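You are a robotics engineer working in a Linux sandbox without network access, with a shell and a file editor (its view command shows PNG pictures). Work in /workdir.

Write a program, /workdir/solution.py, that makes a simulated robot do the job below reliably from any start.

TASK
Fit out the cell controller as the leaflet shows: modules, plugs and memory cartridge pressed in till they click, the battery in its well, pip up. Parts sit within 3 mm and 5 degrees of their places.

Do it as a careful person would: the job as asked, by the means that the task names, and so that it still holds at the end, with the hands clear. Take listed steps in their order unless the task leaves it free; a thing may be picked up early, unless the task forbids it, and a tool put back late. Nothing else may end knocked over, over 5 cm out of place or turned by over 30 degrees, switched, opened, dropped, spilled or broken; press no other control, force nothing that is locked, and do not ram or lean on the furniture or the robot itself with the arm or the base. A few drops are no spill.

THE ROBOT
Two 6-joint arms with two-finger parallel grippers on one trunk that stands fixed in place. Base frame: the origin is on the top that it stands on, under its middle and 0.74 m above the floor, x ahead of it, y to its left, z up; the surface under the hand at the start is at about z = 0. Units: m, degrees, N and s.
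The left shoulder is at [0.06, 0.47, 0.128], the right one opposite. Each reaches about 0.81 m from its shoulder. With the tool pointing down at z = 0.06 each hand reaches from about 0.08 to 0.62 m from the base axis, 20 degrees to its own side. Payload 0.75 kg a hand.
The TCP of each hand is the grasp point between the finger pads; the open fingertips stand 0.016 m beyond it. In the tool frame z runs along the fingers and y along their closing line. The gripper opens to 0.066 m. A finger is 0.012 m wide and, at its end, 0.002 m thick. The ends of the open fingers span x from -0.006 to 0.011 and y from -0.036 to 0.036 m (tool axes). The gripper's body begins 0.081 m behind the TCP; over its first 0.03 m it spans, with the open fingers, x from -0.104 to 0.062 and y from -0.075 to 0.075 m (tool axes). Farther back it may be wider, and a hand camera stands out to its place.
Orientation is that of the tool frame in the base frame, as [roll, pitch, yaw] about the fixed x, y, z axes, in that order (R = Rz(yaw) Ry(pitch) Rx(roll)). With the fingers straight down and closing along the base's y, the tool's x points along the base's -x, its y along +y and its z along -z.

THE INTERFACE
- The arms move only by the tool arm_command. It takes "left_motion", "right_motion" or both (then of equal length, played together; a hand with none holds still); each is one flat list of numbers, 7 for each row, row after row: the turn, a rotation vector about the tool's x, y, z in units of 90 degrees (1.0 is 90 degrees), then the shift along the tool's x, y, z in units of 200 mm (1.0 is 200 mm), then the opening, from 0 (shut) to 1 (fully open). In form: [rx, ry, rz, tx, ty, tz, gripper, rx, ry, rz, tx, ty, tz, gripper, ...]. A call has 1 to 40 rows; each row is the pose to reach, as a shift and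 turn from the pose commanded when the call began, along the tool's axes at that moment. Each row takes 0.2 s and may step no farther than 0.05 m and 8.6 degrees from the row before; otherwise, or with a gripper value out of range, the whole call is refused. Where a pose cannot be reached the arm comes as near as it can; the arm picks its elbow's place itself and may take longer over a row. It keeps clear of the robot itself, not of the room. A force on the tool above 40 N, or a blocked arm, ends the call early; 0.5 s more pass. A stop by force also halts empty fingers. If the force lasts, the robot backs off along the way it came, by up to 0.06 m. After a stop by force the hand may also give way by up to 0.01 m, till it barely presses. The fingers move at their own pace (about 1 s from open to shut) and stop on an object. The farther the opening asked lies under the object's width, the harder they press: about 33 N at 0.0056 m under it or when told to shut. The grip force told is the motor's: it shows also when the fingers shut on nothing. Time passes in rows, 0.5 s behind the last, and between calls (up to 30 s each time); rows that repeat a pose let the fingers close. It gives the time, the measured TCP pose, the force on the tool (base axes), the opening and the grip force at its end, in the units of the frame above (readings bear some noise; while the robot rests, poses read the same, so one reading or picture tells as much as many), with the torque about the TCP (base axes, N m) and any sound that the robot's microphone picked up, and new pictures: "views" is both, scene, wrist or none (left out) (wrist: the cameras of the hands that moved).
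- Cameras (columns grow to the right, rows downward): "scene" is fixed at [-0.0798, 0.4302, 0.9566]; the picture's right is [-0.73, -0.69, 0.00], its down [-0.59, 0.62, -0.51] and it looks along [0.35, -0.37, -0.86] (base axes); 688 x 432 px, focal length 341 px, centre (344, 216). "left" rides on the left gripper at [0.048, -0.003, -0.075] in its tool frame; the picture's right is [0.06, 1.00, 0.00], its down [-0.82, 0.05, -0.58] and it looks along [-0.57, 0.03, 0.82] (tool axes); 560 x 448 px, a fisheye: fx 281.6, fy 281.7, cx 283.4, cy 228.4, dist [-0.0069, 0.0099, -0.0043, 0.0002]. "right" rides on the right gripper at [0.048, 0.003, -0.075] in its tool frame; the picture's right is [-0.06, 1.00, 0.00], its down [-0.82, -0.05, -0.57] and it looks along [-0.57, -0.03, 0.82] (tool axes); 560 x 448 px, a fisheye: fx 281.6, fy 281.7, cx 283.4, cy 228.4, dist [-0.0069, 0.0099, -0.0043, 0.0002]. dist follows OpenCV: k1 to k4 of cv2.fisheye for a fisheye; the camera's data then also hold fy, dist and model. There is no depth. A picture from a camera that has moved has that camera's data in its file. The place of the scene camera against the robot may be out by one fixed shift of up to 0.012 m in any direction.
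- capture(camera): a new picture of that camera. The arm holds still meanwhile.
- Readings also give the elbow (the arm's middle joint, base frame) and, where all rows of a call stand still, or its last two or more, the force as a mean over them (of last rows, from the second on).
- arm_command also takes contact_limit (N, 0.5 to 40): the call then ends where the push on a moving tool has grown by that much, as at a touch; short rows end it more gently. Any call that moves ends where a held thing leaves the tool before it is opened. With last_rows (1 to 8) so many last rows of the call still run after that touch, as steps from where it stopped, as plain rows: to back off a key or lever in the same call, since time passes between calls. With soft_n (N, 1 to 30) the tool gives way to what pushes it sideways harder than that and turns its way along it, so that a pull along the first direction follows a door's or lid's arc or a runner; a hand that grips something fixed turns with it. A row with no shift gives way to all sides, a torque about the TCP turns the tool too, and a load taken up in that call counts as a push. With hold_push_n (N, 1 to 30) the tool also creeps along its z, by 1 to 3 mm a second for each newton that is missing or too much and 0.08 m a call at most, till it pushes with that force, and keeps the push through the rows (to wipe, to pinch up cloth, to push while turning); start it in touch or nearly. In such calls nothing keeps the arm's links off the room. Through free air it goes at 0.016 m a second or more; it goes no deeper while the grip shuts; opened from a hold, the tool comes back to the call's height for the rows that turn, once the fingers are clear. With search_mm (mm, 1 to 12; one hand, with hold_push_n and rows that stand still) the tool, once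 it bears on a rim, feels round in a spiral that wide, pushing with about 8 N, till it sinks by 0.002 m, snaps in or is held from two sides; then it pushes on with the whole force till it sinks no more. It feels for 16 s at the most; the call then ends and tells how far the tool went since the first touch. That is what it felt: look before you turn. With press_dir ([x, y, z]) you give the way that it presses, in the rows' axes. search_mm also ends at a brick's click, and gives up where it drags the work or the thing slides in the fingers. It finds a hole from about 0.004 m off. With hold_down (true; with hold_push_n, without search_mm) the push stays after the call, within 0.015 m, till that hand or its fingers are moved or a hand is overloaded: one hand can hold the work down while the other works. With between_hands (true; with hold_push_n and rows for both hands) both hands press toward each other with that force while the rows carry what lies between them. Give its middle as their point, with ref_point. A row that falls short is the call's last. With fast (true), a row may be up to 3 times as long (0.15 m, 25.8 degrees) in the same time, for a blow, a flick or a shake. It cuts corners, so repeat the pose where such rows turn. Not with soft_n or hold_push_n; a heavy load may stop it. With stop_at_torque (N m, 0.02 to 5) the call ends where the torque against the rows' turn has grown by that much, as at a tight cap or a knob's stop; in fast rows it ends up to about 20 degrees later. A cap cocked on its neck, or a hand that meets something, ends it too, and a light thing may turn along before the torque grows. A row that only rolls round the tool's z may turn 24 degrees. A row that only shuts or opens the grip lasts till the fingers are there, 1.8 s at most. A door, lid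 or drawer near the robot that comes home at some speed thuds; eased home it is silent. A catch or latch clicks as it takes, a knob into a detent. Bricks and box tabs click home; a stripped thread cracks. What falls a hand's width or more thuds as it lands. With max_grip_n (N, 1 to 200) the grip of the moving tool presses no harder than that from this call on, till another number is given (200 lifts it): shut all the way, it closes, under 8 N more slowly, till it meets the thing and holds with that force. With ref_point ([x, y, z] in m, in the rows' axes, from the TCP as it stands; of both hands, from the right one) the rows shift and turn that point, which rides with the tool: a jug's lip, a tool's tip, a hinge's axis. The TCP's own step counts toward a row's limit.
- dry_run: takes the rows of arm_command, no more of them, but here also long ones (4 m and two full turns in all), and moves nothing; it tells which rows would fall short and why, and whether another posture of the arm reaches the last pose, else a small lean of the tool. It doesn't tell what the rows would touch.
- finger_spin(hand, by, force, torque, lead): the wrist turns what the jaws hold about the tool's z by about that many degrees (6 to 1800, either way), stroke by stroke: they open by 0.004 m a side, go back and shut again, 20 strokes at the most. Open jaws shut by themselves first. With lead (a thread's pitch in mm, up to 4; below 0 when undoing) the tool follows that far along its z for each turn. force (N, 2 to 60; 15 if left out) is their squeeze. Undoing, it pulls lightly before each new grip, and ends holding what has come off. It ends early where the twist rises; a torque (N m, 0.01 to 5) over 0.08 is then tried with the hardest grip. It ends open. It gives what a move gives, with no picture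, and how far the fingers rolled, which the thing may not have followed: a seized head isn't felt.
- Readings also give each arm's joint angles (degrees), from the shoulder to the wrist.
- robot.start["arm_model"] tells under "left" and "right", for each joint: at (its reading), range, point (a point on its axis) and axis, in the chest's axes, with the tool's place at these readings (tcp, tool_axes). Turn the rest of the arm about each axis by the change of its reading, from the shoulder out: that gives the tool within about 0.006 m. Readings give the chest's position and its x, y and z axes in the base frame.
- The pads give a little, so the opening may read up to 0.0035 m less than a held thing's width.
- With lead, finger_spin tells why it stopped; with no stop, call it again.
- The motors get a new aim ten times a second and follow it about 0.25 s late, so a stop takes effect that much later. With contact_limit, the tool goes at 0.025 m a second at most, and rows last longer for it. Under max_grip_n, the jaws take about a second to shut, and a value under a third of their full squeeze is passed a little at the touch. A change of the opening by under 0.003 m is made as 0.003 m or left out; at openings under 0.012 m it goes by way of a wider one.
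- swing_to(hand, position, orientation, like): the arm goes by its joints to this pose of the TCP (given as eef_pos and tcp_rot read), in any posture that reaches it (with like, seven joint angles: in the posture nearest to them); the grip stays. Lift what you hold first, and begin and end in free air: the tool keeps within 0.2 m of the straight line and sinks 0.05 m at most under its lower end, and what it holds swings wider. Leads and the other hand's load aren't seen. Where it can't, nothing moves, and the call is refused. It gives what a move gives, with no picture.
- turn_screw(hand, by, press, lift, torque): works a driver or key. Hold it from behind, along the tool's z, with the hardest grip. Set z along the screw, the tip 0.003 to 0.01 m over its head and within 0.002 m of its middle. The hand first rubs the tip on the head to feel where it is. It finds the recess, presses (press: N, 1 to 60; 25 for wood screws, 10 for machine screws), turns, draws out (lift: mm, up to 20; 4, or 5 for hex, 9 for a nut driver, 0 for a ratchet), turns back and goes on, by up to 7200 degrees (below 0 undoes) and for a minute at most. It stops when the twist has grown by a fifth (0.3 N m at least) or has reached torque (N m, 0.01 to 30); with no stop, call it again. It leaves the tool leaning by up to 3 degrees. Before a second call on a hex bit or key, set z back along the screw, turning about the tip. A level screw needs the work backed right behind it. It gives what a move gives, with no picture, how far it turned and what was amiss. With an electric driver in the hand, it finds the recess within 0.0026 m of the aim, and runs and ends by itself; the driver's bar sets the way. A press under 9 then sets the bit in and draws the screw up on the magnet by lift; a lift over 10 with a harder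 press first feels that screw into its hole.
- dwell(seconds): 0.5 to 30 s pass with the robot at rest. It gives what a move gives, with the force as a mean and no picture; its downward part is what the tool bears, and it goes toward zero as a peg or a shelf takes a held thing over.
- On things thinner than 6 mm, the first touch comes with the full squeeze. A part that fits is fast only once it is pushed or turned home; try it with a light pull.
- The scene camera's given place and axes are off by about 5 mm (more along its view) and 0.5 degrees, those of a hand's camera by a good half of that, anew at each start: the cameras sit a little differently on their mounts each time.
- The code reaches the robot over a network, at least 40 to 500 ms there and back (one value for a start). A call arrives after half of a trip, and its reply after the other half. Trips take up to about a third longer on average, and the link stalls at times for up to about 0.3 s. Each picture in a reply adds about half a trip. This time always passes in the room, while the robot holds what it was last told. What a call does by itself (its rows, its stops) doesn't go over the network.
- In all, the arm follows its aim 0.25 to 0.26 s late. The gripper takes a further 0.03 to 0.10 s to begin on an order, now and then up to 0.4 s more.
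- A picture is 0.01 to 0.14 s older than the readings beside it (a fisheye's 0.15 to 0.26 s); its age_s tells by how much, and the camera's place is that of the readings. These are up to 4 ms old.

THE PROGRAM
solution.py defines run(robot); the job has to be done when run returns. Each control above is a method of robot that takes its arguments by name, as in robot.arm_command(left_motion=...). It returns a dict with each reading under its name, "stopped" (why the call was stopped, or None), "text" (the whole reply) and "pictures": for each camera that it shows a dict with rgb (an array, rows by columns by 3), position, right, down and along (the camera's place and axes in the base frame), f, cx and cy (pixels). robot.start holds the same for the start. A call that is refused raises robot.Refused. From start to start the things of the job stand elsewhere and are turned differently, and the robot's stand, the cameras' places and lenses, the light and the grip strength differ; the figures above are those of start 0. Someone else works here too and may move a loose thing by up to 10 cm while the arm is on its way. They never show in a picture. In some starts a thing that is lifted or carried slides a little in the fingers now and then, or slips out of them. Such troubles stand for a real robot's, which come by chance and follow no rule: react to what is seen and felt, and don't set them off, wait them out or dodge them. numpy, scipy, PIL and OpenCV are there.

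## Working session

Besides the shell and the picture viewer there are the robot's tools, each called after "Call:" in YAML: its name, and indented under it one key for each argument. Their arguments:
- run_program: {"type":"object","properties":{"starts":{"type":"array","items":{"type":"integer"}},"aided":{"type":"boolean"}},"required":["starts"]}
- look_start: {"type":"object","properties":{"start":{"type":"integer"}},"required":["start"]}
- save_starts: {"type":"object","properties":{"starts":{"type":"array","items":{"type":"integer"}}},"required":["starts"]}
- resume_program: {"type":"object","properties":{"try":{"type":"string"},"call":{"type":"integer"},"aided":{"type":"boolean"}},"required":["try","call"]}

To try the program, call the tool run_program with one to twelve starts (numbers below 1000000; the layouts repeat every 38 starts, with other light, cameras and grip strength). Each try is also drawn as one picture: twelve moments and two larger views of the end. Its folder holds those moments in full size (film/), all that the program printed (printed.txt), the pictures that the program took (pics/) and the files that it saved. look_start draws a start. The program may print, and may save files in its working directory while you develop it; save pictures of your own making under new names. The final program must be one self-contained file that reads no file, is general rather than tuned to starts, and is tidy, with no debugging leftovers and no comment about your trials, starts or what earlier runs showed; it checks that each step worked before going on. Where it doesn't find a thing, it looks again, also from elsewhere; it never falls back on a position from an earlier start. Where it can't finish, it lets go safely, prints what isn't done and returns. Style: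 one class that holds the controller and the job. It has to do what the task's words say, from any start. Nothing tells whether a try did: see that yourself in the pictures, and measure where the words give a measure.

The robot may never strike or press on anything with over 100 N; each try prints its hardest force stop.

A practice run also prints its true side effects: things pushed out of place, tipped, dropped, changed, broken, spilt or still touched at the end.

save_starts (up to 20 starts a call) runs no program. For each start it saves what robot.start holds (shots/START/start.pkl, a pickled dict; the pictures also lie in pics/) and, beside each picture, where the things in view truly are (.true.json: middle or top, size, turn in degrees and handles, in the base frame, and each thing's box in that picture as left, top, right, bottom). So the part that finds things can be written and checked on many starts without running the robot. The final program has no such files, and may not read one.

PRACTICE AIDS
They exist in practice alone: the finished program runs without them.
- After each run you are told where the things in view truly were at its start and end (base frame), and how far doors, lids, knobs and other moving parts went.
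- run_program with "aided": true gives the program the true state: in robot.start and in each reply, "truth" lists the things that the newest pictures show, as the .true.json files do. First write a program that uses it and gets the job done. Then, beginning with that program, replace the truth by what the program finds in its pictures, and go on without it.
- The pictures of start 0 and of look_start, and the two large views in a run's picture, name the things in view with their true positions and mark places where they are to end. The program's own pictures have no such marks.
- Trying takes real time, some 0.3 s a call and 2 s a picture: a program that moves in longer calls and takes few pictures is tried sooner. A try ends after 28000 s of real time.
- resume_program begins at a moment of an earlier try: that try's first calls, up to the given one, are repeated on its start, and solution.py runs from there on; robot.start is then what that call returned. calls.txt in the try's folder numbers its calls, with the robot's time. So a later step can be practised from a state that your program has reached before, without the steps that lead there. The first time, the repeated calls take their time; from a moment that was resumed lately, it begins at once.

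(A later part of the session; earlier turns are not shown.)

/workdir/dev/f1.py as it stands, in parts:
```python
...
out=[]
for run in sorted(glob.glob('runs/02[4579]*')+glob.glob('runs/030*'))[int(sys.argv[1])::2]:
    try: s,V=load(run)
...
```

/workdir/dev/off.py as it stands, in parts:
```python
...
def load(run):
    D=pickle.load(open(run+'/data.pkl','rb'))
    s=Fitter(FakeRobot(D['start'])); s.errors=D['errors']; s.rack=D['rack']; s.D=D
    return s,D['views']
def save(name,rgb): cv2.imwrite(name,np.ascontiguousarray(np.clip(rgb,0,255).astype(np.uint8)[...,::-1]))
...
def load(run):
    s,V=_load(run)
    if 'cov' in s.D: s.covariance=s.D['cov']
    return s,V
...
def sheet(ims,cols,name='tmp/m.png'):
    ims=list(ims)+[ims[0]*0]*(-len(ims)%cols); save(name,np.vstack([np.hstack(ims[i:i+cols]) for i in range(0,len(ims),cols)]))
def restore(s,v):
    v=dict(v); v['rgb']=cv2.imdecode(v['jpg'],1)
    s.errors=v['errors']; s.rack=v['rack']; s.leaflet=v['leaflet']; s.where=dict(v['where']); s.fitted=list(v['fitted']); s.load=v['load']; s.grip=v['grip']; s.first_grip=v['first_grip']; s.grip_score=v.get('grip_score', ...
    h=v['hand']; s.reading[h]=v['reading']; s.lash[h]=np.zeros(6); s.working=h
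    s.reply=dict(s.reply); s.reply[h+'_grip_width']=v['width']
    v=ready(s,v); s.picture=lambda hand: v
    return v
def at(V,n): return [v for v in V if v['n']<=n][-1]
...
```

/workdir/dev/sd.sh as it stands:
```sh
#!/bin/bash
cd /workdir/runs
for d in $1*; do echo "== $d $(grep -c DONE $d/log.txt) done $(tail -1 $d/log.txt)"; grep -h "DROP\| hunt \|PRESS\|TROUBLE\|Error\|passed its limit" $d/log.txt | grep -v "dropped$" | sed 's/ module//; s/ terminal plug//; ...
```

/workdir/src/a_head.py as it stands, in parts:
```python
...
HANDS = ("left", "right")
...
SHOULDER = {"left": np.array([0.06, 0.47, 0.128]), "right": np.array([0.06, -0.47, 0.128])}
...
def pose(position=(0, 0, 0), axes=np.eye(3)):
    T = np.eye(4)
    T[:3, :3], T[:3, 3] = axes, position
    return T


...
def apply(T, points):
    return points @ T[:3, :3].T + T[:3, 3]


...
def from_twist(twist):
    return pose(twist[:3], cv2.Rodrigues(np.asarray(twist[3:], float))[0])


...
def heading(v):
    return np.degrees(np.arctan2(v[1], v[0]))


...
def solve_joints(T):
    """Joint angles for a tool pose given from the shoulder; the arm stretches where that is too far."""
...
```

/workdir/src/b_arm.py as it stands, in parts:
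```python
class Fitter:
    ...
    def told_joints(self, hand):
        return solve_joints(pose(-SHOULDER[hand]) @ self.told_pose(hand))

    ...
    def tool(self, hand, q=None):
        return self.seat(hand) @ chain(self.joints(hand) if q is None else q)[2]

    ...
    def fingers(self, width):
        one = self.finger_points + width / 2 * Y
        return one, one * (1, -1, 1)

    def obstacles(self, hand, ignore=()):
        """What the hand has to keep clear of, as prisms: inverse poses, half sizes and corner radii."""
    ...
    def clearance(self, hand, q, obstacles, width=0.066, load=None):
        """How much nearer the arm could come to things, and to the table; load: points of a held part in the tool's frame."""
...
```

```bash
cd /workdir; dev/sd.sh 031 | cut -c1-2600
```

```text
== 031_start187 13 done 955 END t=2533 cpu=581
72 DROP power low | 85 hunt 1.00 0.71 power [ 3.1 1.5 -0.5] tilt 3/3  | 85 PRESS power | 180 DROP input low | 195 hunt 1.00 0.66 input [3.5 0.9 0.3] tilt 6/6  | 195 PRESS input | 256 DROP output low | 272 hunt 1.14 0.75 output [ 4. -0.6 -2.2] tilt 6/5  | 272 PRESS output | 450 DROP cartridge low | 470 hunt 1.34 0.65 cartridge [ 3. 0. -0.9] tilt 72/67  | 477 T cartridge SLIP | 494 hunt 1.21 0.68 cartridge [3.6 0.4 0.6] tilt 43/44  | 526 T cartridge slid in the fingers | 609 DROP blue low | 624 hunt 0.88 0.72 blue [ 2.9 0.5 -0. ] tilt 0/0  | 728 STOP 40 | 748 STOP 42 | 759 T red not gone home | 770 hunt 0.76 0.69 red [4.2 0.6 0.2] tilt 59/57  | 880 DROP green high | 899 hunt 0.74 0.68 green [ 3.6 0.4 -0.8] tilt 2/1  | 899 PRESS green
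== 031_start188 13 done 904 END t=2150 cpu=389
61 T power something has been moved | 84 T power SLIP | 95 hunt 1.40 0.78 power [ 2.1 0.6 -0.8] tilt 0/0  | 101 T power it faces the other way | 109 DROP power high | 126 hunt 0.83 0.74 power [ 2.2 -0.3 -0.8] tilt 73/72  | 248 DROP input way | 263 hunt 1.27 0.72 input [ 2.9 1.4 -0.9] tilt 90/90  | 273 T input slid in the fingers | 349 T output SLIP | 359 hunt 1.42 0.79 output [ 1.8 1.5 -1.4] tilt 0/0  | 364 T output it faces the other way | 378 DROP output low | 392 hunt 1.13 0.75 output [ 2.6 0.8 -1.6] tilt 8/9  | 392 PRESS output | 613 T cartridge slid in the fingers | 813 DROP yellow high | 826 hunt 0.90 0.73 yellow [ 2.4 1.6 -1.3] tilt 90/90  | 833 T yellow the grip has missed | 845 hunt 0.86 0.76 yellow [ 2.4 1.7 -0.3] tilt 89/91 
== 031_start191 13 done 754 END t=1717 cpu=288
189 DROP output way | 202 hunt 1.55 0.76 output [-1.5 -6.4 -0.6] tilt 90/90  | 232 T output it faces the other way | 321 DROP safety high | 334 hunt 1.49 0.75 safety [-2.5 -1.9 -0.8] tilt 90/90  | 353 T safety it faces the other way | 397 DROP battery way | 410 hunt 1.33 0.74 battery [-0.5 -2.3 -0.4] tilt 89/90  | 524 DROP cartridge low | 537 hunt 1.20 0.72 cartridge [ 0.8 -4.7 -0.5] tilt 1/2  | 537 PRESS cartridge
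== 031_start192 13 done 775 END t=2051 cpu=363
127 DROP processor high | 140 hunt 1.23 0.70 processor [ 1.9 1.3 -1.7] tilt 63/63  | 294 DROP analogue low | 308 hunt 1.03 0.67 analogue [ 2.7 2.3 -1.1] tilt 6/6  | 314 T analogue slid in the fingers | 507 DROP cartridge low | 520 hunt 1.34 0.76 cartridge [ 2.9 2.1 -0.7] tilt 0/0  | 520 PRESS cartridge | 651 DROP green high | 668 hunt 0.76 0.68 green [1.9 0.9 0.3] tilt 0/0  | 736 DROP yellow high | 755 hunt 0.73 0.62 yellow [ 2.2 3.7 -1.6] tilt 4/1  | 755 PRESS yellow
== 031_start193 13 done 849 END t=2153 cpu=396
86 DROP power high | 100 hunt 1.05 0.72 power [ 0.4 -4.5 -1.7] tilt 0/0  | 336 DROP safety way | 361 hunt 1.06 0.23 safety [-3.9 -1.6 1.6] tilt 89/90  | 391 T safety it faces the other way | 527 DROP cartridge high | 541 hunt 1.12 0.73 cartridge [ 1. -4.3 -0.5] tilt 0/0  | 616 DROP blue way | 629 hunt 1.49 0.72 blue [-1. -4.1 -0.4] tilt 89/89  | 709 DROP red way | 722 hunt 1.43 0.73 red [-1.9 -3.3 -1.2] tilt 88/90 
== 031_start194 13 done 814 END t=1844 cpu=295
83 DROP power way | 96 hunt 1.49 0.77 power [ 4.4 -3.2 -0. ] tilt 90/90  | 111 T power it faces the other way | 317 T safety something has been moved | 441 T cartridge the grip has missed | 451 T cartridge the grip has missed | 463 T cartridge the grip has missed | 596 DROP red low | 615 hunt 0.72 0.67 red [ 1.5 -4.1 -0.4] tilt 0/0  | 615 PRESS red | 662 DROP green way | 675 hunt 1.38 0.71 green [ 0.1 -4.9 -0.5] tilt 87/90  | 762 DROP yellow way | 775 hunt 0.95 0.63 yellow [-1.4 -5.5 -1.8] tilt 1/0 
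== 031_start195 13 done 1399 END t=4408 cpu=1273
94 DROP power high | 107 hunt 1.06 0.68 power [-0.9 3. -1.1] tilt 117/118  | 115 T power the grip has missed | 136 hunt 0.76 0.41 power [-10.1 0.7 10.8] tilt 103/180  | 190 STOP 46 | 190 T power stopped in row 39 (left hand): the force on the to | 230 T power it cannot be made out | 240 hunt 1.15 0.70 power [-0.7 1.2 -0.6] tilt 180/180  | 271 T power it faces the other way | 302 T processor something has been moved | 440 DROP analogue way | 456 hunt 1.19 0.66 analogue [-0.8 0.3 -0. ] tilt 90/90  | 481 T analogue it faces the other way | 563 DROP battery high | 576 hunt 1.04 0.59 battery [-2.3 1.1 0.8] tilt 48/50  | 647 DROP orange high | 660 hunt 1.30 0.60 orange [-0.7 0.9 -0.4] tilt 5/2  | 660 PRESS orange | 709 DROP cartridge way | 722 hunt 1.48 0.65 cartridge [-1.3 0.8 -0.4] tilt 88/90  | 800 DROP blue low | 828 hunt 0.59 0.58 blue [ 0.8 0.4 -3.1] tilt 82/16  | 882 STOP 46 | 882 T blue stopped in row 16 (left hand): the force on the too | 971 T blue it cannot be made out | 989 hunt 0.81 0.67 blue [-1.8 1.2 -0.2] tilt 16/16  | 996 T blue the grip has missed | 1020 hunt 0.68 0.66 blue [-1.1 1.4 1. ] tilt 16/16  | 1099 T blue not found: blue terminal plug | 1108 T blue the arm has fallen short | 1129 hunt 0.66 0.61 blue [-2.7 1.9 -0.6] tilt 16/16  | 1136 T blue the grip has missed | 1153 hunt 0.73 0.62 blue [-0.7 0.4 -0.6] tilt 15/13  | 1161 T blue the grip has missed | 1180 hunt 0.67 0.60 blue [-0.6 -0.1 -1.2] tilt 9/14  | 1180 PRESS blue | 1267 DROP green high | 1284 hunt 0.78 0.68 green [-0.2 0. 0.6] tilt 1/2  | 1284 PRESS green | 1336 DROP yellow low | 1353 hunt 0.73 0.67 yellow [-0.3 0.7 -0.8] tilt 50/49 
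== 031_start196 13 done 1099 END t=2871 cpu=621
146 DROP processor low | 162 hunt 0.77 0.68 processor [ 0.9 -1.4 -0.3] tilt 13/13  | 224 DROP input low | 239 hunt 1.00 0.68 input [ 1.4 -1.2 -0.2] tilt 1/1  | 239 PRESS input | 281 DROP output way | 294 hunt 1.48 0.77 output [ 2.6 -2.4 -0.6] tilt 90/90  | 361 DROP analogue way | 375 hunt 1.68 0.75 analogue [ 1.9 -2.3 -0.2] tilt 89/90  | 432 T safety something has been moved | 477 DROP safety low | 493 hunt 1.06 0.69 safety [ 2.2 -1.2 -0.5] tilt 5/6  | 547 DROP battery low | 562 hunt 0.82 0.61 battery [ 1.7 -2.1 -1.3] tilt 6/0  | 624 DROP orange low | 637 hunt 1.25 0.65 orange [ 1.3 -1.3 0.2] tilt 5/7  | 637 PRESS orange | 653 STOP 40 | 673 STOP 40 | 677 T orange not gone home | 686 hunt 1.22 0.63 orange [ 1.6 -2.7 -0. ] tilt 4/4  | 752 DROP cartridge way | 769 hunt 0.84 0.56 cartridge [-164.6 94.1 59.8] tilt 89/90  | 769 T cartridge no grip is free | 770 T cartridge no grip is free | 771 T cartridge no grip is free | 794 hunt 1.34 0.22 cartridge [-402.4 415.8 0.5] tilt 84/90  | 903 T blue slid in the fingers | 982 DROP red low | 998 hunt 0.76 0.64 red [ 2.4 -2.6 0.1] tilt 1/1  | 998 PRESS red
```

```bash
cd /workdir; export OMP_NUM_THREADS=1 OPENBLAS_NUM_THREADS=1; awk '$1>=428 && $1<=476' runs/031_start194/log.txt | grep -v "seat\|miss \[" | cut -c1-150; python3 - <<'E'
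exec(open('/workdir/dev/off.py').read())
s,V=load('runs/031_start195')
L=s.D['log']
for n in (188,190,880,882,1108):
    l=L[n-1]; print(n,l[0],{k:(len(x)//7 if isinstance(x,list) else x) for k,x in l[1].items()}, l[2].get('left_eef_pos'), l[2].get('left_joint angles'), l[2].get('left_force'), l[2].get('right_eef_pos'), l[2].get('right_joint angles'), (l[2].get('stopped') or '')[:200])
print(s.rack[:3,3])
E
awk '($1>=180 && $1<=196) || ($1>=876 && $1<=886)' runs/031_start195/log.txt | cut -c1-200
```

```text
428 push 30 -0.3 [-3.7, 4.0, 24.4] True
432 sits 0.77 [ 0.002 -0.006 -0.166] match 0.45
432 DONE orange supply plug err [ 2.2 -3.8  0.2] tilt 0/0 t=941
434 inspect 1.60 1.5 memory cartridge err [ 4.  -2.6  0. ] tilt 90/90 
436 PLAN memory cartridge left tilt 35 [0.19  0.308] [0.265 0.206 0.013] 1 False
437 hover 0.81 0.95 memory cartridge err [ 4.7 -3.   0. ] tilt 90/90 
438    !! arm_command left hand out of reach, approached as far as the arm can: row 3 (row 3: the arm would meet the robot's body; short by 0.007 m an
438 down [ 6.73  0.31 -9.98  0.15  0.08  0.03]
438 caught [ 6.73  0.31 -9.98  0.15  0.08  0.03]
441 TROUBLE memory cartridge the grip has missed
444 inspect 1.62 2.4 memory cartridge err [ 3.7 -3.5 -0. ] tilt 90/90 
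446 PLAN memory cartridge left tilt -55 [0.19  0.307] [0.281 0.203 0.013] 1 False
447 hover 0.89 0.83 memory cartridge err [ 5.5 -2.4 -0. ] tilt 90/90 
448    !! arm_command left hand out of reach, approached as far as the arm can: row 2 (row 2: the arm would meet the robot's body; short by 0.004 m an
448 down [-8.61 -1.62 -6.69 -0.06  0.07 -0.1 ]
448 caught [-8.61 -1.62 -6.69 -0.06  0.07 -0.1 ]
451    !! arm_command left hand out of reach, approached as far as the arm can: row 3 (row 3: the arm would meet the robot's body; short by 0.004 m an
451 TROUBLE memory cartridge the grip has missed
455 inspect 1.52 1.4 memory cartridge err [ 4.7 -2.7  0. ] tilt 90/90 
457 PLAN memory cartridge left tilt 35 [0.191 0.308] [0.241 0.202 0.013] 1 False
459 hover 0.82 0.92 memory cartridge err [ 4.5 -3.2  0. ] tilt 90/90 
460    !! arm_command left hand out of reach, approached as far as the arm can: row 2 (row 2: the arm would meet the robot's body; short by 0.008 m an
460 down [  9.17  -0.52 -13.02   0.12   0.01   0.33]
460 caught [  9.17  -0.52 -13.02   0.12   0.01   0.33]
463 TROUBLE memory cartridge the grip has missed
463 lost red terminal plug [ 0.388 -0.053  0.007]
463 lost blue terminal plug [ 0.241 -0.219  0.007]
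463 lost green terminal plug [ 0.303 -0.163  0.007]
463 lost yellow terminal plug [ 0.209 -0.164  0.007]
463 lost memory cartridge [0.191 0.308 0.006]
469 survey 0 doubt ['memory cartridge'] missing ['memory cartridge']
472 survey 1 doubt [] missing []
472 spot memory cartridge err [ 5.9 -1.2  0. ] tilt 90/90 
472 spot blue terminal plug err [-1.6 -3.7  0. ] tilt 90/90 
472 spot red terminal plug err [ 0. -6.  0.] tilt 90/90 
472 spot green terminal plug err [-0.6 -4.6  0. ] tilt 90/90 
472 spot yellow terminal plug err [-0.7 -3.1  0. ] tilt 90/90 
474 inspect 1.49 2.0 memory cartridge err [ 4.9 -1.1 -0. ] tilt 90/90 
476 PLAN memory cartridge left tilt 35 [0.191 0.31 ] [0.2   0.116 0.013] 1 False
188 arm_command {'views': 'wrist', 'left_motion': 21} [0.009, 0.298, 0.1789] [123.9, -28.0, 0.0, 128.1, -15.5, 90.6, -38.6] [-2.3, -4.8, 2.4] [0.2517, -0.4722, 0.2513] [0.5, -32.1, 0.0, 115.0, -1.0, 96.3, 3.6] 
190 arm_command {'views': 'wrist', 'left_motion': 40} [0.5783, 0.4568, 0.1953] [-6.1, 19.9, 0.0, 73.0, 21.1, 71.0, 15.0] [0.5, -0.4, 2.1] [0.252, -0.4723, 0.2516] [0.4, -32.0, 0.0, 114.9, -1.0, 96.3, 3.6] stopped in row 39 (left hand): the force on the tool passed its limit at 46 N (the readings are from after the stop); the commanded pose is now the measured one
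880 arm_command {'views': 'wrist', 'left_motion': 24} [0.571, 0.4885, 0.1996] [4.4, 24.9, 0.0, 62.5, -17.0, 84.4, -89.7] [-11.3, 1.0, -2.5] [0.2498, -0.4722, 0.2518] [0.5, -32.3, 0.0, 115.0, -1.0, 96.7, 3.2] 
882 arm_command {'views': 'wrist', 'left_motion': 28} [0.5666, 0.4042, 0.2196] [7.8, 23.2, 0.0, 60.1, -1.0, 85.2, -19.7] [-2.4, 0.7, -0.4] [0.2497, -0.4722, 0.2521] [0.5, -32.3, 0.0, 114.9, -1.0, 96.7, 3.2] stopped in row 16 (left hand): the force on the tool passed its limit at 46 N (the readings are from after the stop); the commanded pose is now the measured one
1108 arm_command {'views': 'none', 'left_motion': 40} [-0.0687, 0.0641, 0.1545] [117.8, 18.3, 0.0, 82.7, -22.2, 87.4, -63.4] [-0.5, -1.8, -6.0] [0.2497, -0.4747, 0.2471] [0.1, -32.2, 0.0, 115.9, -1.4, 96.1, 3.1] 
[0.143 0.03  0.   ]
181 survey 20 doubt ['power module'] missing ['power module']
184 survey 21 doubt ['power module'] missing ['power module']
186 survey 22 doubt ['power module', 'output module', 'analogue module', 'safety module', 'backup battery', 'orange supply plug', 'memory cartridge', 'blue terminal plug', 'red terminal plug', 'green 
188 survey 23 doubt ['power module', 'output module', 'analogue module', 'backup battery', 'orange supply plug', 'blue terminal plug', 'red terminal plug', 'green terminal plug', 'yellow terminal plug
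190    !! arm_command stops so far: 1, the hardest at 46 N | stopped in row 39 (left hand): the force on the tool passed its limit at 46 N (the readings are from after the stop); the commanded pose is
190 TROUBLE power module stopped in row 39 (left hand): the force on the tool passed its limit at 46 N (the readings are from after the stop); the commanded pose is now the measured one
195 survey 0 doubt ['power module', 'output module', 'orange supply plug', 'red terminal plug'] missing ['power module', 'output module', 'red terminal plug']
876 survey 21 doubt ['blue terminal plug'] missing ['blue terminal plug']
878 survey 22 doubt ['blue terminal plug', 'red terminal plug', 'green terminal plug', 'yellow terminal plug'] missing ['blue terminal plug', 'red terminal plug', 'green terminal plug', 'yellow termin
880 survey 23 doubt ['blue terminal plug', 'red terminal plug', 'green terminal plug', 'yellow terminal plug'] missing ['blue terminal plug', 'red terminal plug', 'green terminal plug', 'yellow termin
882    !! arm_command stops so far: 2, the hardest at 46 N | stopped in row 16 (left hand): the force on the tool passed its limit at 46 N (the readings are from after the stop); the commanded pose is
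882 TROUBLE blue terminal plug stopped in row 16 (left hand): the force on the tool passed its limit at 46 N (the readings are from after the stop); the commanded pose is now the measured one
886 survey 0 doubt ['blue terminal plug', 'red terminal plug'] missing ['blue terminal plug', 'red terminal plug']
```

```bash
cd /workdir; export OMP_NUM_THREADS=1 OPENBLAS_NUM_THREADS=1; ls runs/031_start195 runs/031_start195/film | head -30; ls runs/031_start195/pics | grep -E "^0*(190|880|882)_|scene" | head; python3 - <<'E'
exec(open('/workdir/dev/off.py').read())
s,V=load('runs/031_start195')
import glob
ims=[s.D['start']['pictures']['scene']['rgb']]
for f in sorted(glob.glob('runs/031_start195/pics/*left.png')):
    k=int(f.split('/')[-1].split('_')[0])
    if k in (190,880,882): print(f); ims.append(cv2.imread(f)[...,::-1])
ims=[cv2.resize(i,(int(i.shape[1]*400/i.shape[0]),400)) for i in ims]
save('tmp/m.png',np.hstack(ims))
E
```

```text
runs/031_start195:
calls.txt
data.pkl
film
film.png
log.txt
pics
printed.txt
solution.py

runs/031_start195/film:
00_0s.png
01_82s.png
02_188s.png
03_409s.png
04_813s.png
05_1119s.png
06_1392s.png
07_1912s.png
08_2620s.png
09_3234s.png
10_3793s.png
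11_4408s.png
000_scene.json
000_scene.png
190_right.json
190_right.png
880_left.json
880_left.png
882_left.json
882_left.png
runs/031_start195/pics/880_left.png
runs/031_start195/pics/882_left.png
```

View /workdir/tmp/m.png

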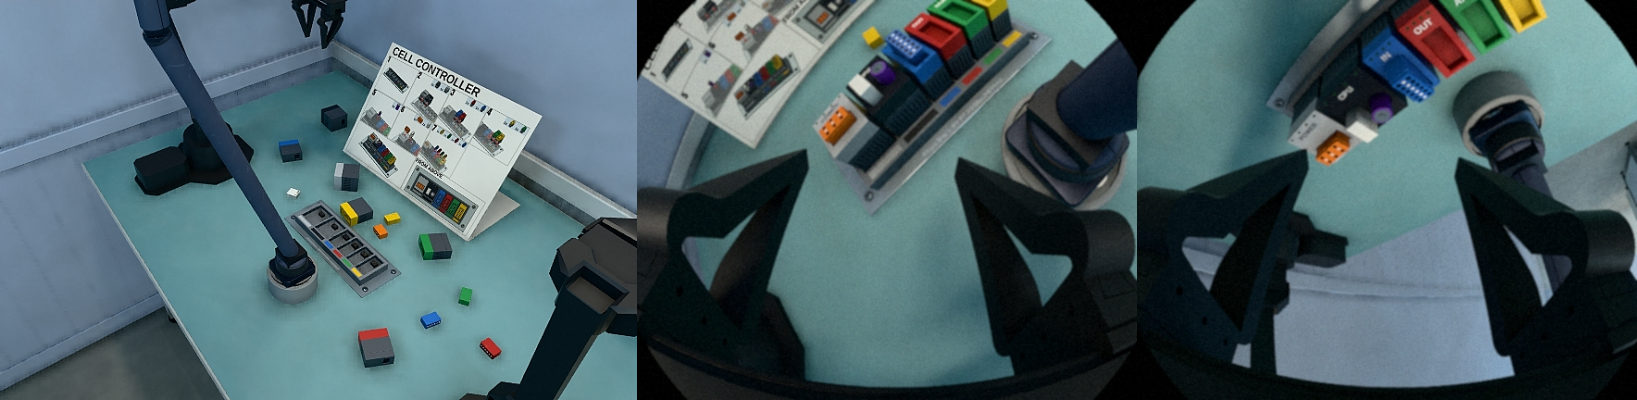

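```bash
cd /workdir; export OMP_NUM_THREADS=1 OPENBLAS_NUM_THREADS=1; python3 - <<'E'
exec(open('/workdir/dev/off.py').read())
s,V=load('runs/031_start195')
L=s.D['log']
for n,row in ((190,39),(882,16)):
    restore(s,at(V,n-1))
    prev=[l for l in L[:n-1] if l[0]!='dry_run' and 'left_eef_pos' in l[2]][-1][2]
    T0=pose(prev['left_eef_pos'],Rotation.from_euler('xyz',prev['left_tcp_rot'],degrees=True).as_matrix())
    rows=np.array(L[n-1][1]['left_motion']).reshape(-1,7)
    print(n,len(rows),L[n-1][2]['left_eef_pos'],L[n-1][2]['left_tcp_rot'], 'leaflet',s.leaflet[:2,3],heading(s.leaflet[:3,0]))
    for r in range(row-6,min(row+2,len(rows))):
        T=T0@from_twist(np.r_[rows[r,3:6]*0.2,rows[r,:3]*np.pi/2])
        q=solve_joints(pose(-SHOULDER['left'])@T)+s.errors['left'][:6]
        P=apply(s.tool('left',q),np.vstack([*s.fingers(0.066),s.body_points]))
        print('  ',r+1,T[:3,3],'maxx',P[P[:,0].argmax()],'miny',P[P[:,1].argmin()],np.array(s.clearance('left',q,s.obstacles('left'))))
p=s.D['start']['pictures']['scene']
save('tmp/m.png',cv2.resize(p['rgb'],None,fx=2,fy=2))
print({k:v for k,v in p.items() if k!='rgb'})
E
```

```text
190 40 [0.5783, 0.4568, 0.1953] [-155.3, 8.9, -152.9] leaflet [0.449 0.076] -88.41645276990563
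   34 [0.517 0.463 0.25 ] maxx [0.581 0.529 0.39 ] miny [0.491 0.414 0.316] [0.107 0.217]
   35 [0.545 0.461 0.233] maxx [0.609 0.528 0.373] miny [0.518 0.412 0.299] [0.079 0.2  ]
   36 [0.571 0.461 0.214] maxx [0.635 0.527 0.354] miny [0.544 0.412 0.28 ] [0.052 0.181]
   37 [0.584 0.461 0.203] maxx [0.647 0.527 0.344] miny [0.557 0.412 0.27 ] [0.04  0.171]
   38 [0.592 0.461 0.196] maxx [0.656 0.527 0.336] miny [0.565 0.412 0.262] [0.031 0.163]
   39 [0.596 0.461 0.192] maxx [0.66  0.527 0.333] miny [0.569 0.412 0.259] [0.028 0.16 ]
   40 [0.596 0.461 0.192] maxx [0.66  0.527 0.333] miny [0.569 0.412 0.259] [0.028 0.16 ]
882 28 [0.5666, 0.4042, 0.2196] [175.2, 10.5, 152.1] leaflet [0.449 0.076] -88.41645276990563
   11 [0.571 0.421 0.233] maxx [0.643 0.373 0.373] miny [0.616 0.336 0.365] [0.044 0.208]
   12 [0.571 0.415 0.233] maxx [0.647 0.381 0.375] miny [0.536 0.337 0.339] [0.04  0.209]
   13 [0.571 0.409 0.233] maxx [0.65  0.389 0.377] miny [0.551 0.332 0.312] [0.038 0.21 ]
   14 [0.571 0.402 0.233] maxx [0.651 0.398 0.378] miny [0.559 0.328 0.316] [0.036 0.212]
   15 [0.571 0.396 0.234] maxx [0.652 0.407 0.379] miny [0.567 0.325 0.32 ] [0.036 0.213]
   16 [0.571 0.39  0.234] maxx [0.651 0.416 0.378] miny [0.574 0.324 0.324] [0.036 0.212]
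   17 [0.571 0.384 0.235] maxx [0.649 0.425 0.377] miny [0.582 0.323 0.328] [0.034 0.211]
   18 [0.571 0.377 0.235] maxx [0.649 0.388 0.382] miny [0.529 0.317 0.317] [0.031 0.21 ]
{'position': array([-0.337, -0.563,  0.824]), 'right': array([ 0.814, -0.581,  0.   ]), 'down': array([-0.389, -0.545, -0.743]), 'along': array([ 0.431,  0.604, -0.67 ]), 'f': 552.2, 'cx': 344.0, 'cy': 216.0, 'age_s': 0.034}
```

View /workdir/tmp/m.png

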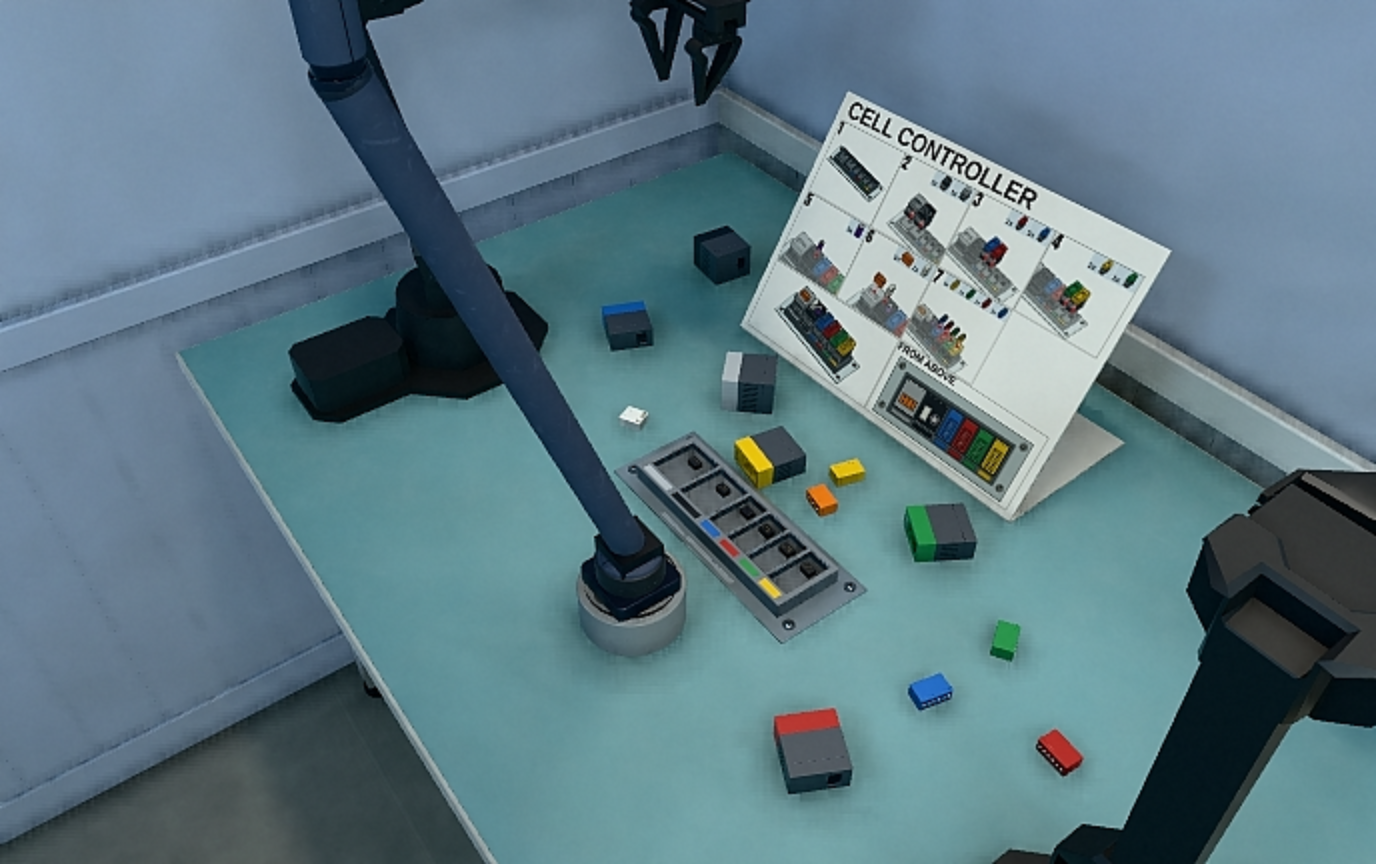

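```bash
cd /workdir; export OMP_NUM_THREADS=1 OPENBLAS_NUM_THREADS=1; cat > dev/wall.py <<'E'
exec(open('/workdir/dev/off.py').read())
ims=[]
for run in sorted(glob.glob('runs/030*')+glob.glob('runs/031*'))[:20]:
    s,V=load(run); p=s.D['start']['pictures']['scene']; r=s.rack[:3,3]
    xs=np.arange(-0.45,0.75,0.004); ys=np.arange(-0.85,0.85,0.004)
    x,y=np.meshgrid(xs,ys); P=np.stack([x+r[0],y+r[1],0*x],-1)-p['position']
    z=P@p['along']; u=p['cx']+p['f']*(P@p['right'])/z; w=p['cy']+p['f']*(P@p['down'])/z
    im=cv2.remap(p['rgb'],np.float32(u),np.float32(w),cv2.INTER_LINEAR).copy()
    for X0 in (0.45,0.5,0.55): im[::4,int(round((X0+0.45)/0.004))]=(255,0,0)
    for Y0 in (-0.68,-0.62,0.62,0.68): im[int(round((Y0+0.85)/0.004)),::4]=(255,255,0)
    im=np.ascontiguousarray(im[::-1]); cv2.putText(im,'%s %.2f %.2f'%(run[-3:],r[0],r[1]),(2,14),0,.5,(255,255,255)); ims.append(im)
sheet(ims[:10],5)
E
python3 dev/wall.py
```

```text
(no output)
```

View /workdir/tmp/m.png

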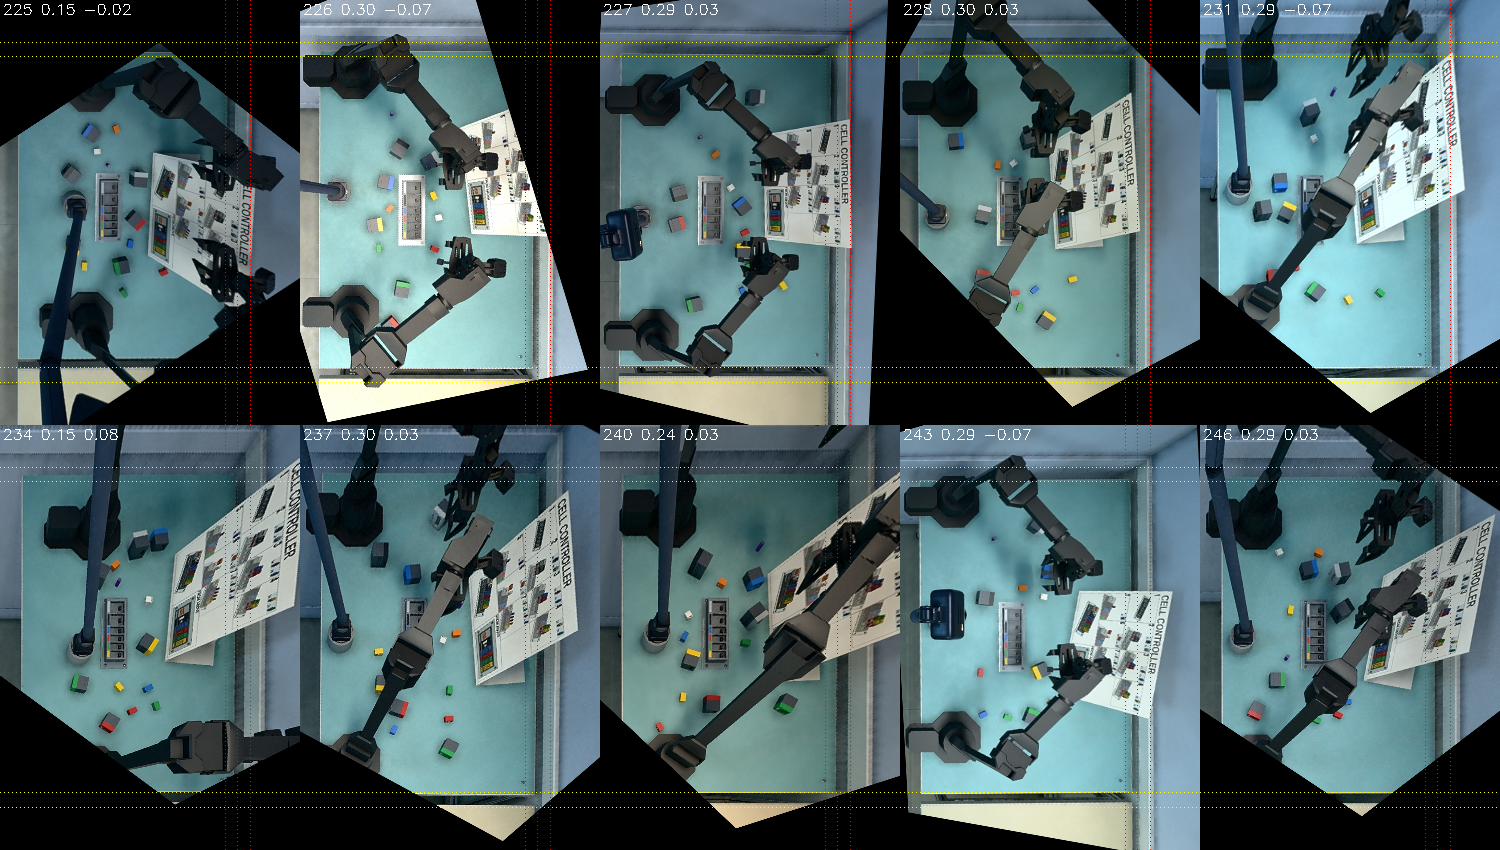

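```bash
cd /workdir; export OMP_NUM_THREADS=1 OPENBLAS_NUM_THREADS=1; python3 - <<'E'
exec(open('/workdir/dev/off.py').read())
s,V=load('runs/031_start195'); p=s.D['start']['pictures']['scene']; r=s.rack[:3,3]
def ray(u,v): return p['along']+p['right']*(u/2-p['cx'])/p['f']+p['down']*(v/2-p['cy'])/p['f']
for n,uv in (('table corner',(727,153)),('table near-left',(177,353)),('far edge',(1260,487))):
    d=ray(*uv); print(n,p['position']-d*p['position'][2]/d[2]-r)
for n,uv in (('duct low corner',(719,123)),('duct top corner',(718,88))):
    d=ray(*uv)
    for x in (0.46,0.48,0.5): print(n,p['position']+d*(x+r[0]-p['position'][0])/d[0]-r)
# how near to the walls did the hands come without a stop, over all traced runs
mx=[];my=[]
for run in sorted(glob.glob('runs/030*')+glob.glob('runs/031*')):
    s,V=load(run); r=s.rack[:3,3]; best=[0,0]
    for l in s.D['log']:
        for h in HANDS:
            if h+'_eef_pos' in l[2] and h+'_motion' in l[1]:
                s.reply=l[2]; q=s.told_joints(h)+s.errors[h][:6]; P=apply(s.tool(h,q),s.body_points)-r
                best=np.maximum(best,P[:,:2].max(0))
    print(run[-3:],best,end=' ')
E
```

```text
table corner [0.473 0.639 0.   ]
table near-left [-0.37   0.625  0.   ]
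far edge [ 0.491 -0.271  0.   ]
duct low corner [0.46  0.644 0.052]
duct low corner [0.48  0.67  0.035]
duct low corner [0.5   0.696 0.019]
duct top corner [0.46  0.648 0.106]
duct top corner [0.48  0.674 0.091]
duct top corner [0.5   0.701 0.075]
225 [0.338 0.566] 226 [0.281 0.615] 227 [0.398 0.609] 228 [0.347 0.545] 231 [0.311 0.62 ] 234 [0.452 0.532] 237 [0.328 0.546] 240 [0.322 0.572] 243 [0.263 0.619] 246 [0.302 0.517] 249 [0.321 0.568] 252 [0.427 0.628] 187 [0.337 0.566] 188 [0.311 0.615] 191 [0.327 0.621] 192 [0.313 0.614] 193 [0.309 0.657] 194 [0.363 0.54 ] 195 [0.511 0.638] 196 [0.384 0.639] 
```

```bash
cd /workdir; ls; ls src dev; wc -l src/*.py; cat dev/build.sh; grep -n "0.75 \* X\|0.88 \* Y\|0.52" src/*.py
```

```text
__pycache__
dev
pics
runs
shots
solution.py
src
start0
tmp
dev:
b1.py
base0.py
build.sh
cal1.py
cal2.py
cal3.py
cal4.py
col1.py
devbase.py
drop.py
e1.py
e2.py
e3.py
e4.py
e5.py
e5run.py
e6.py
e6run.py
e7.py
e7run.py
e8run.py
e9run.py
ed.py
f1.py
fit0.py
fit1.py
fr1.py
fr2.py
h1.py
h2.py
h3.py
h4.py
h5.py
h6.py
lg.py
mkres.py
mont.py
off.py
p1.py
p2.py
p3.py
p4.py
p5.py
pp.py
q1.py
q2.py
q3.py
q4.py
q5.py
q6.py
r1.py
r10.py
r2.py
r3.py
r4.py
r5.py
r6.py
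r7.py
r8.py
r9.py
rackba.py
rackba2.py
racks.py
s1.py
sd.sh
sim.py
sim2.py
sm.sh
t1.py
t10.py
t11run.py
t12run.py
t13.py
t14.py
t15.py
t16.py
t17.py
t2.py
t3run.py
t4.py
t5.py
t6.py
t7run.py
t8.py
t9.py
trace.py
u1.py
u2.py
u3.py
v1run.py
vis0.py
w1.py
wall.py
x1.py
x2.py
x3.py
x4.py
x5.py
x6.py
x7.py
y1.py
y2.py
y3.py
y4.py
y5.py

src:
a_head.py
b_arm.py
c_eye.py
d_parts.py
e_find.py
e_hunt.py
f_plan.py
g_work.py
   211 src/a_head.py
   314 src/b_arm.py
   202 src/c_eye.py
   191 src/d_parts.py
   245 src/e_find.py
   150 src/e_hunt.py
   186 src/f_plan.py
   411 src/g_work.py
  1910 total
#!/bin/bash
# usage: build.sh [extra files...]  -> traced solution ; build.sh final -> clean solution
cd /workdir
if [ "$1" = final ]; then cat src/*.py | grep -v '#D$' > solution.py; else cat src/*.py dev/trace.py "$@" > solution.py; fi
python3 -m py_compile solution.py && wc -l solution.py
src/b_arm.py:206:                       (pose(self.rack[:3, 3] + 0.88 * Y), (2, 0.2, 1), 0), (pose(self.rack[:3, 3] + 0.75 * X), (0.2, 2, 1), 0)]
src/b_arm.py:254:        return (points[..., 0] > margin - 0.1) & (x < 0.52 - margin) & (abs(y) < 0.62 - margin)
src/e_find.py:63:        if score < 0.52:
```

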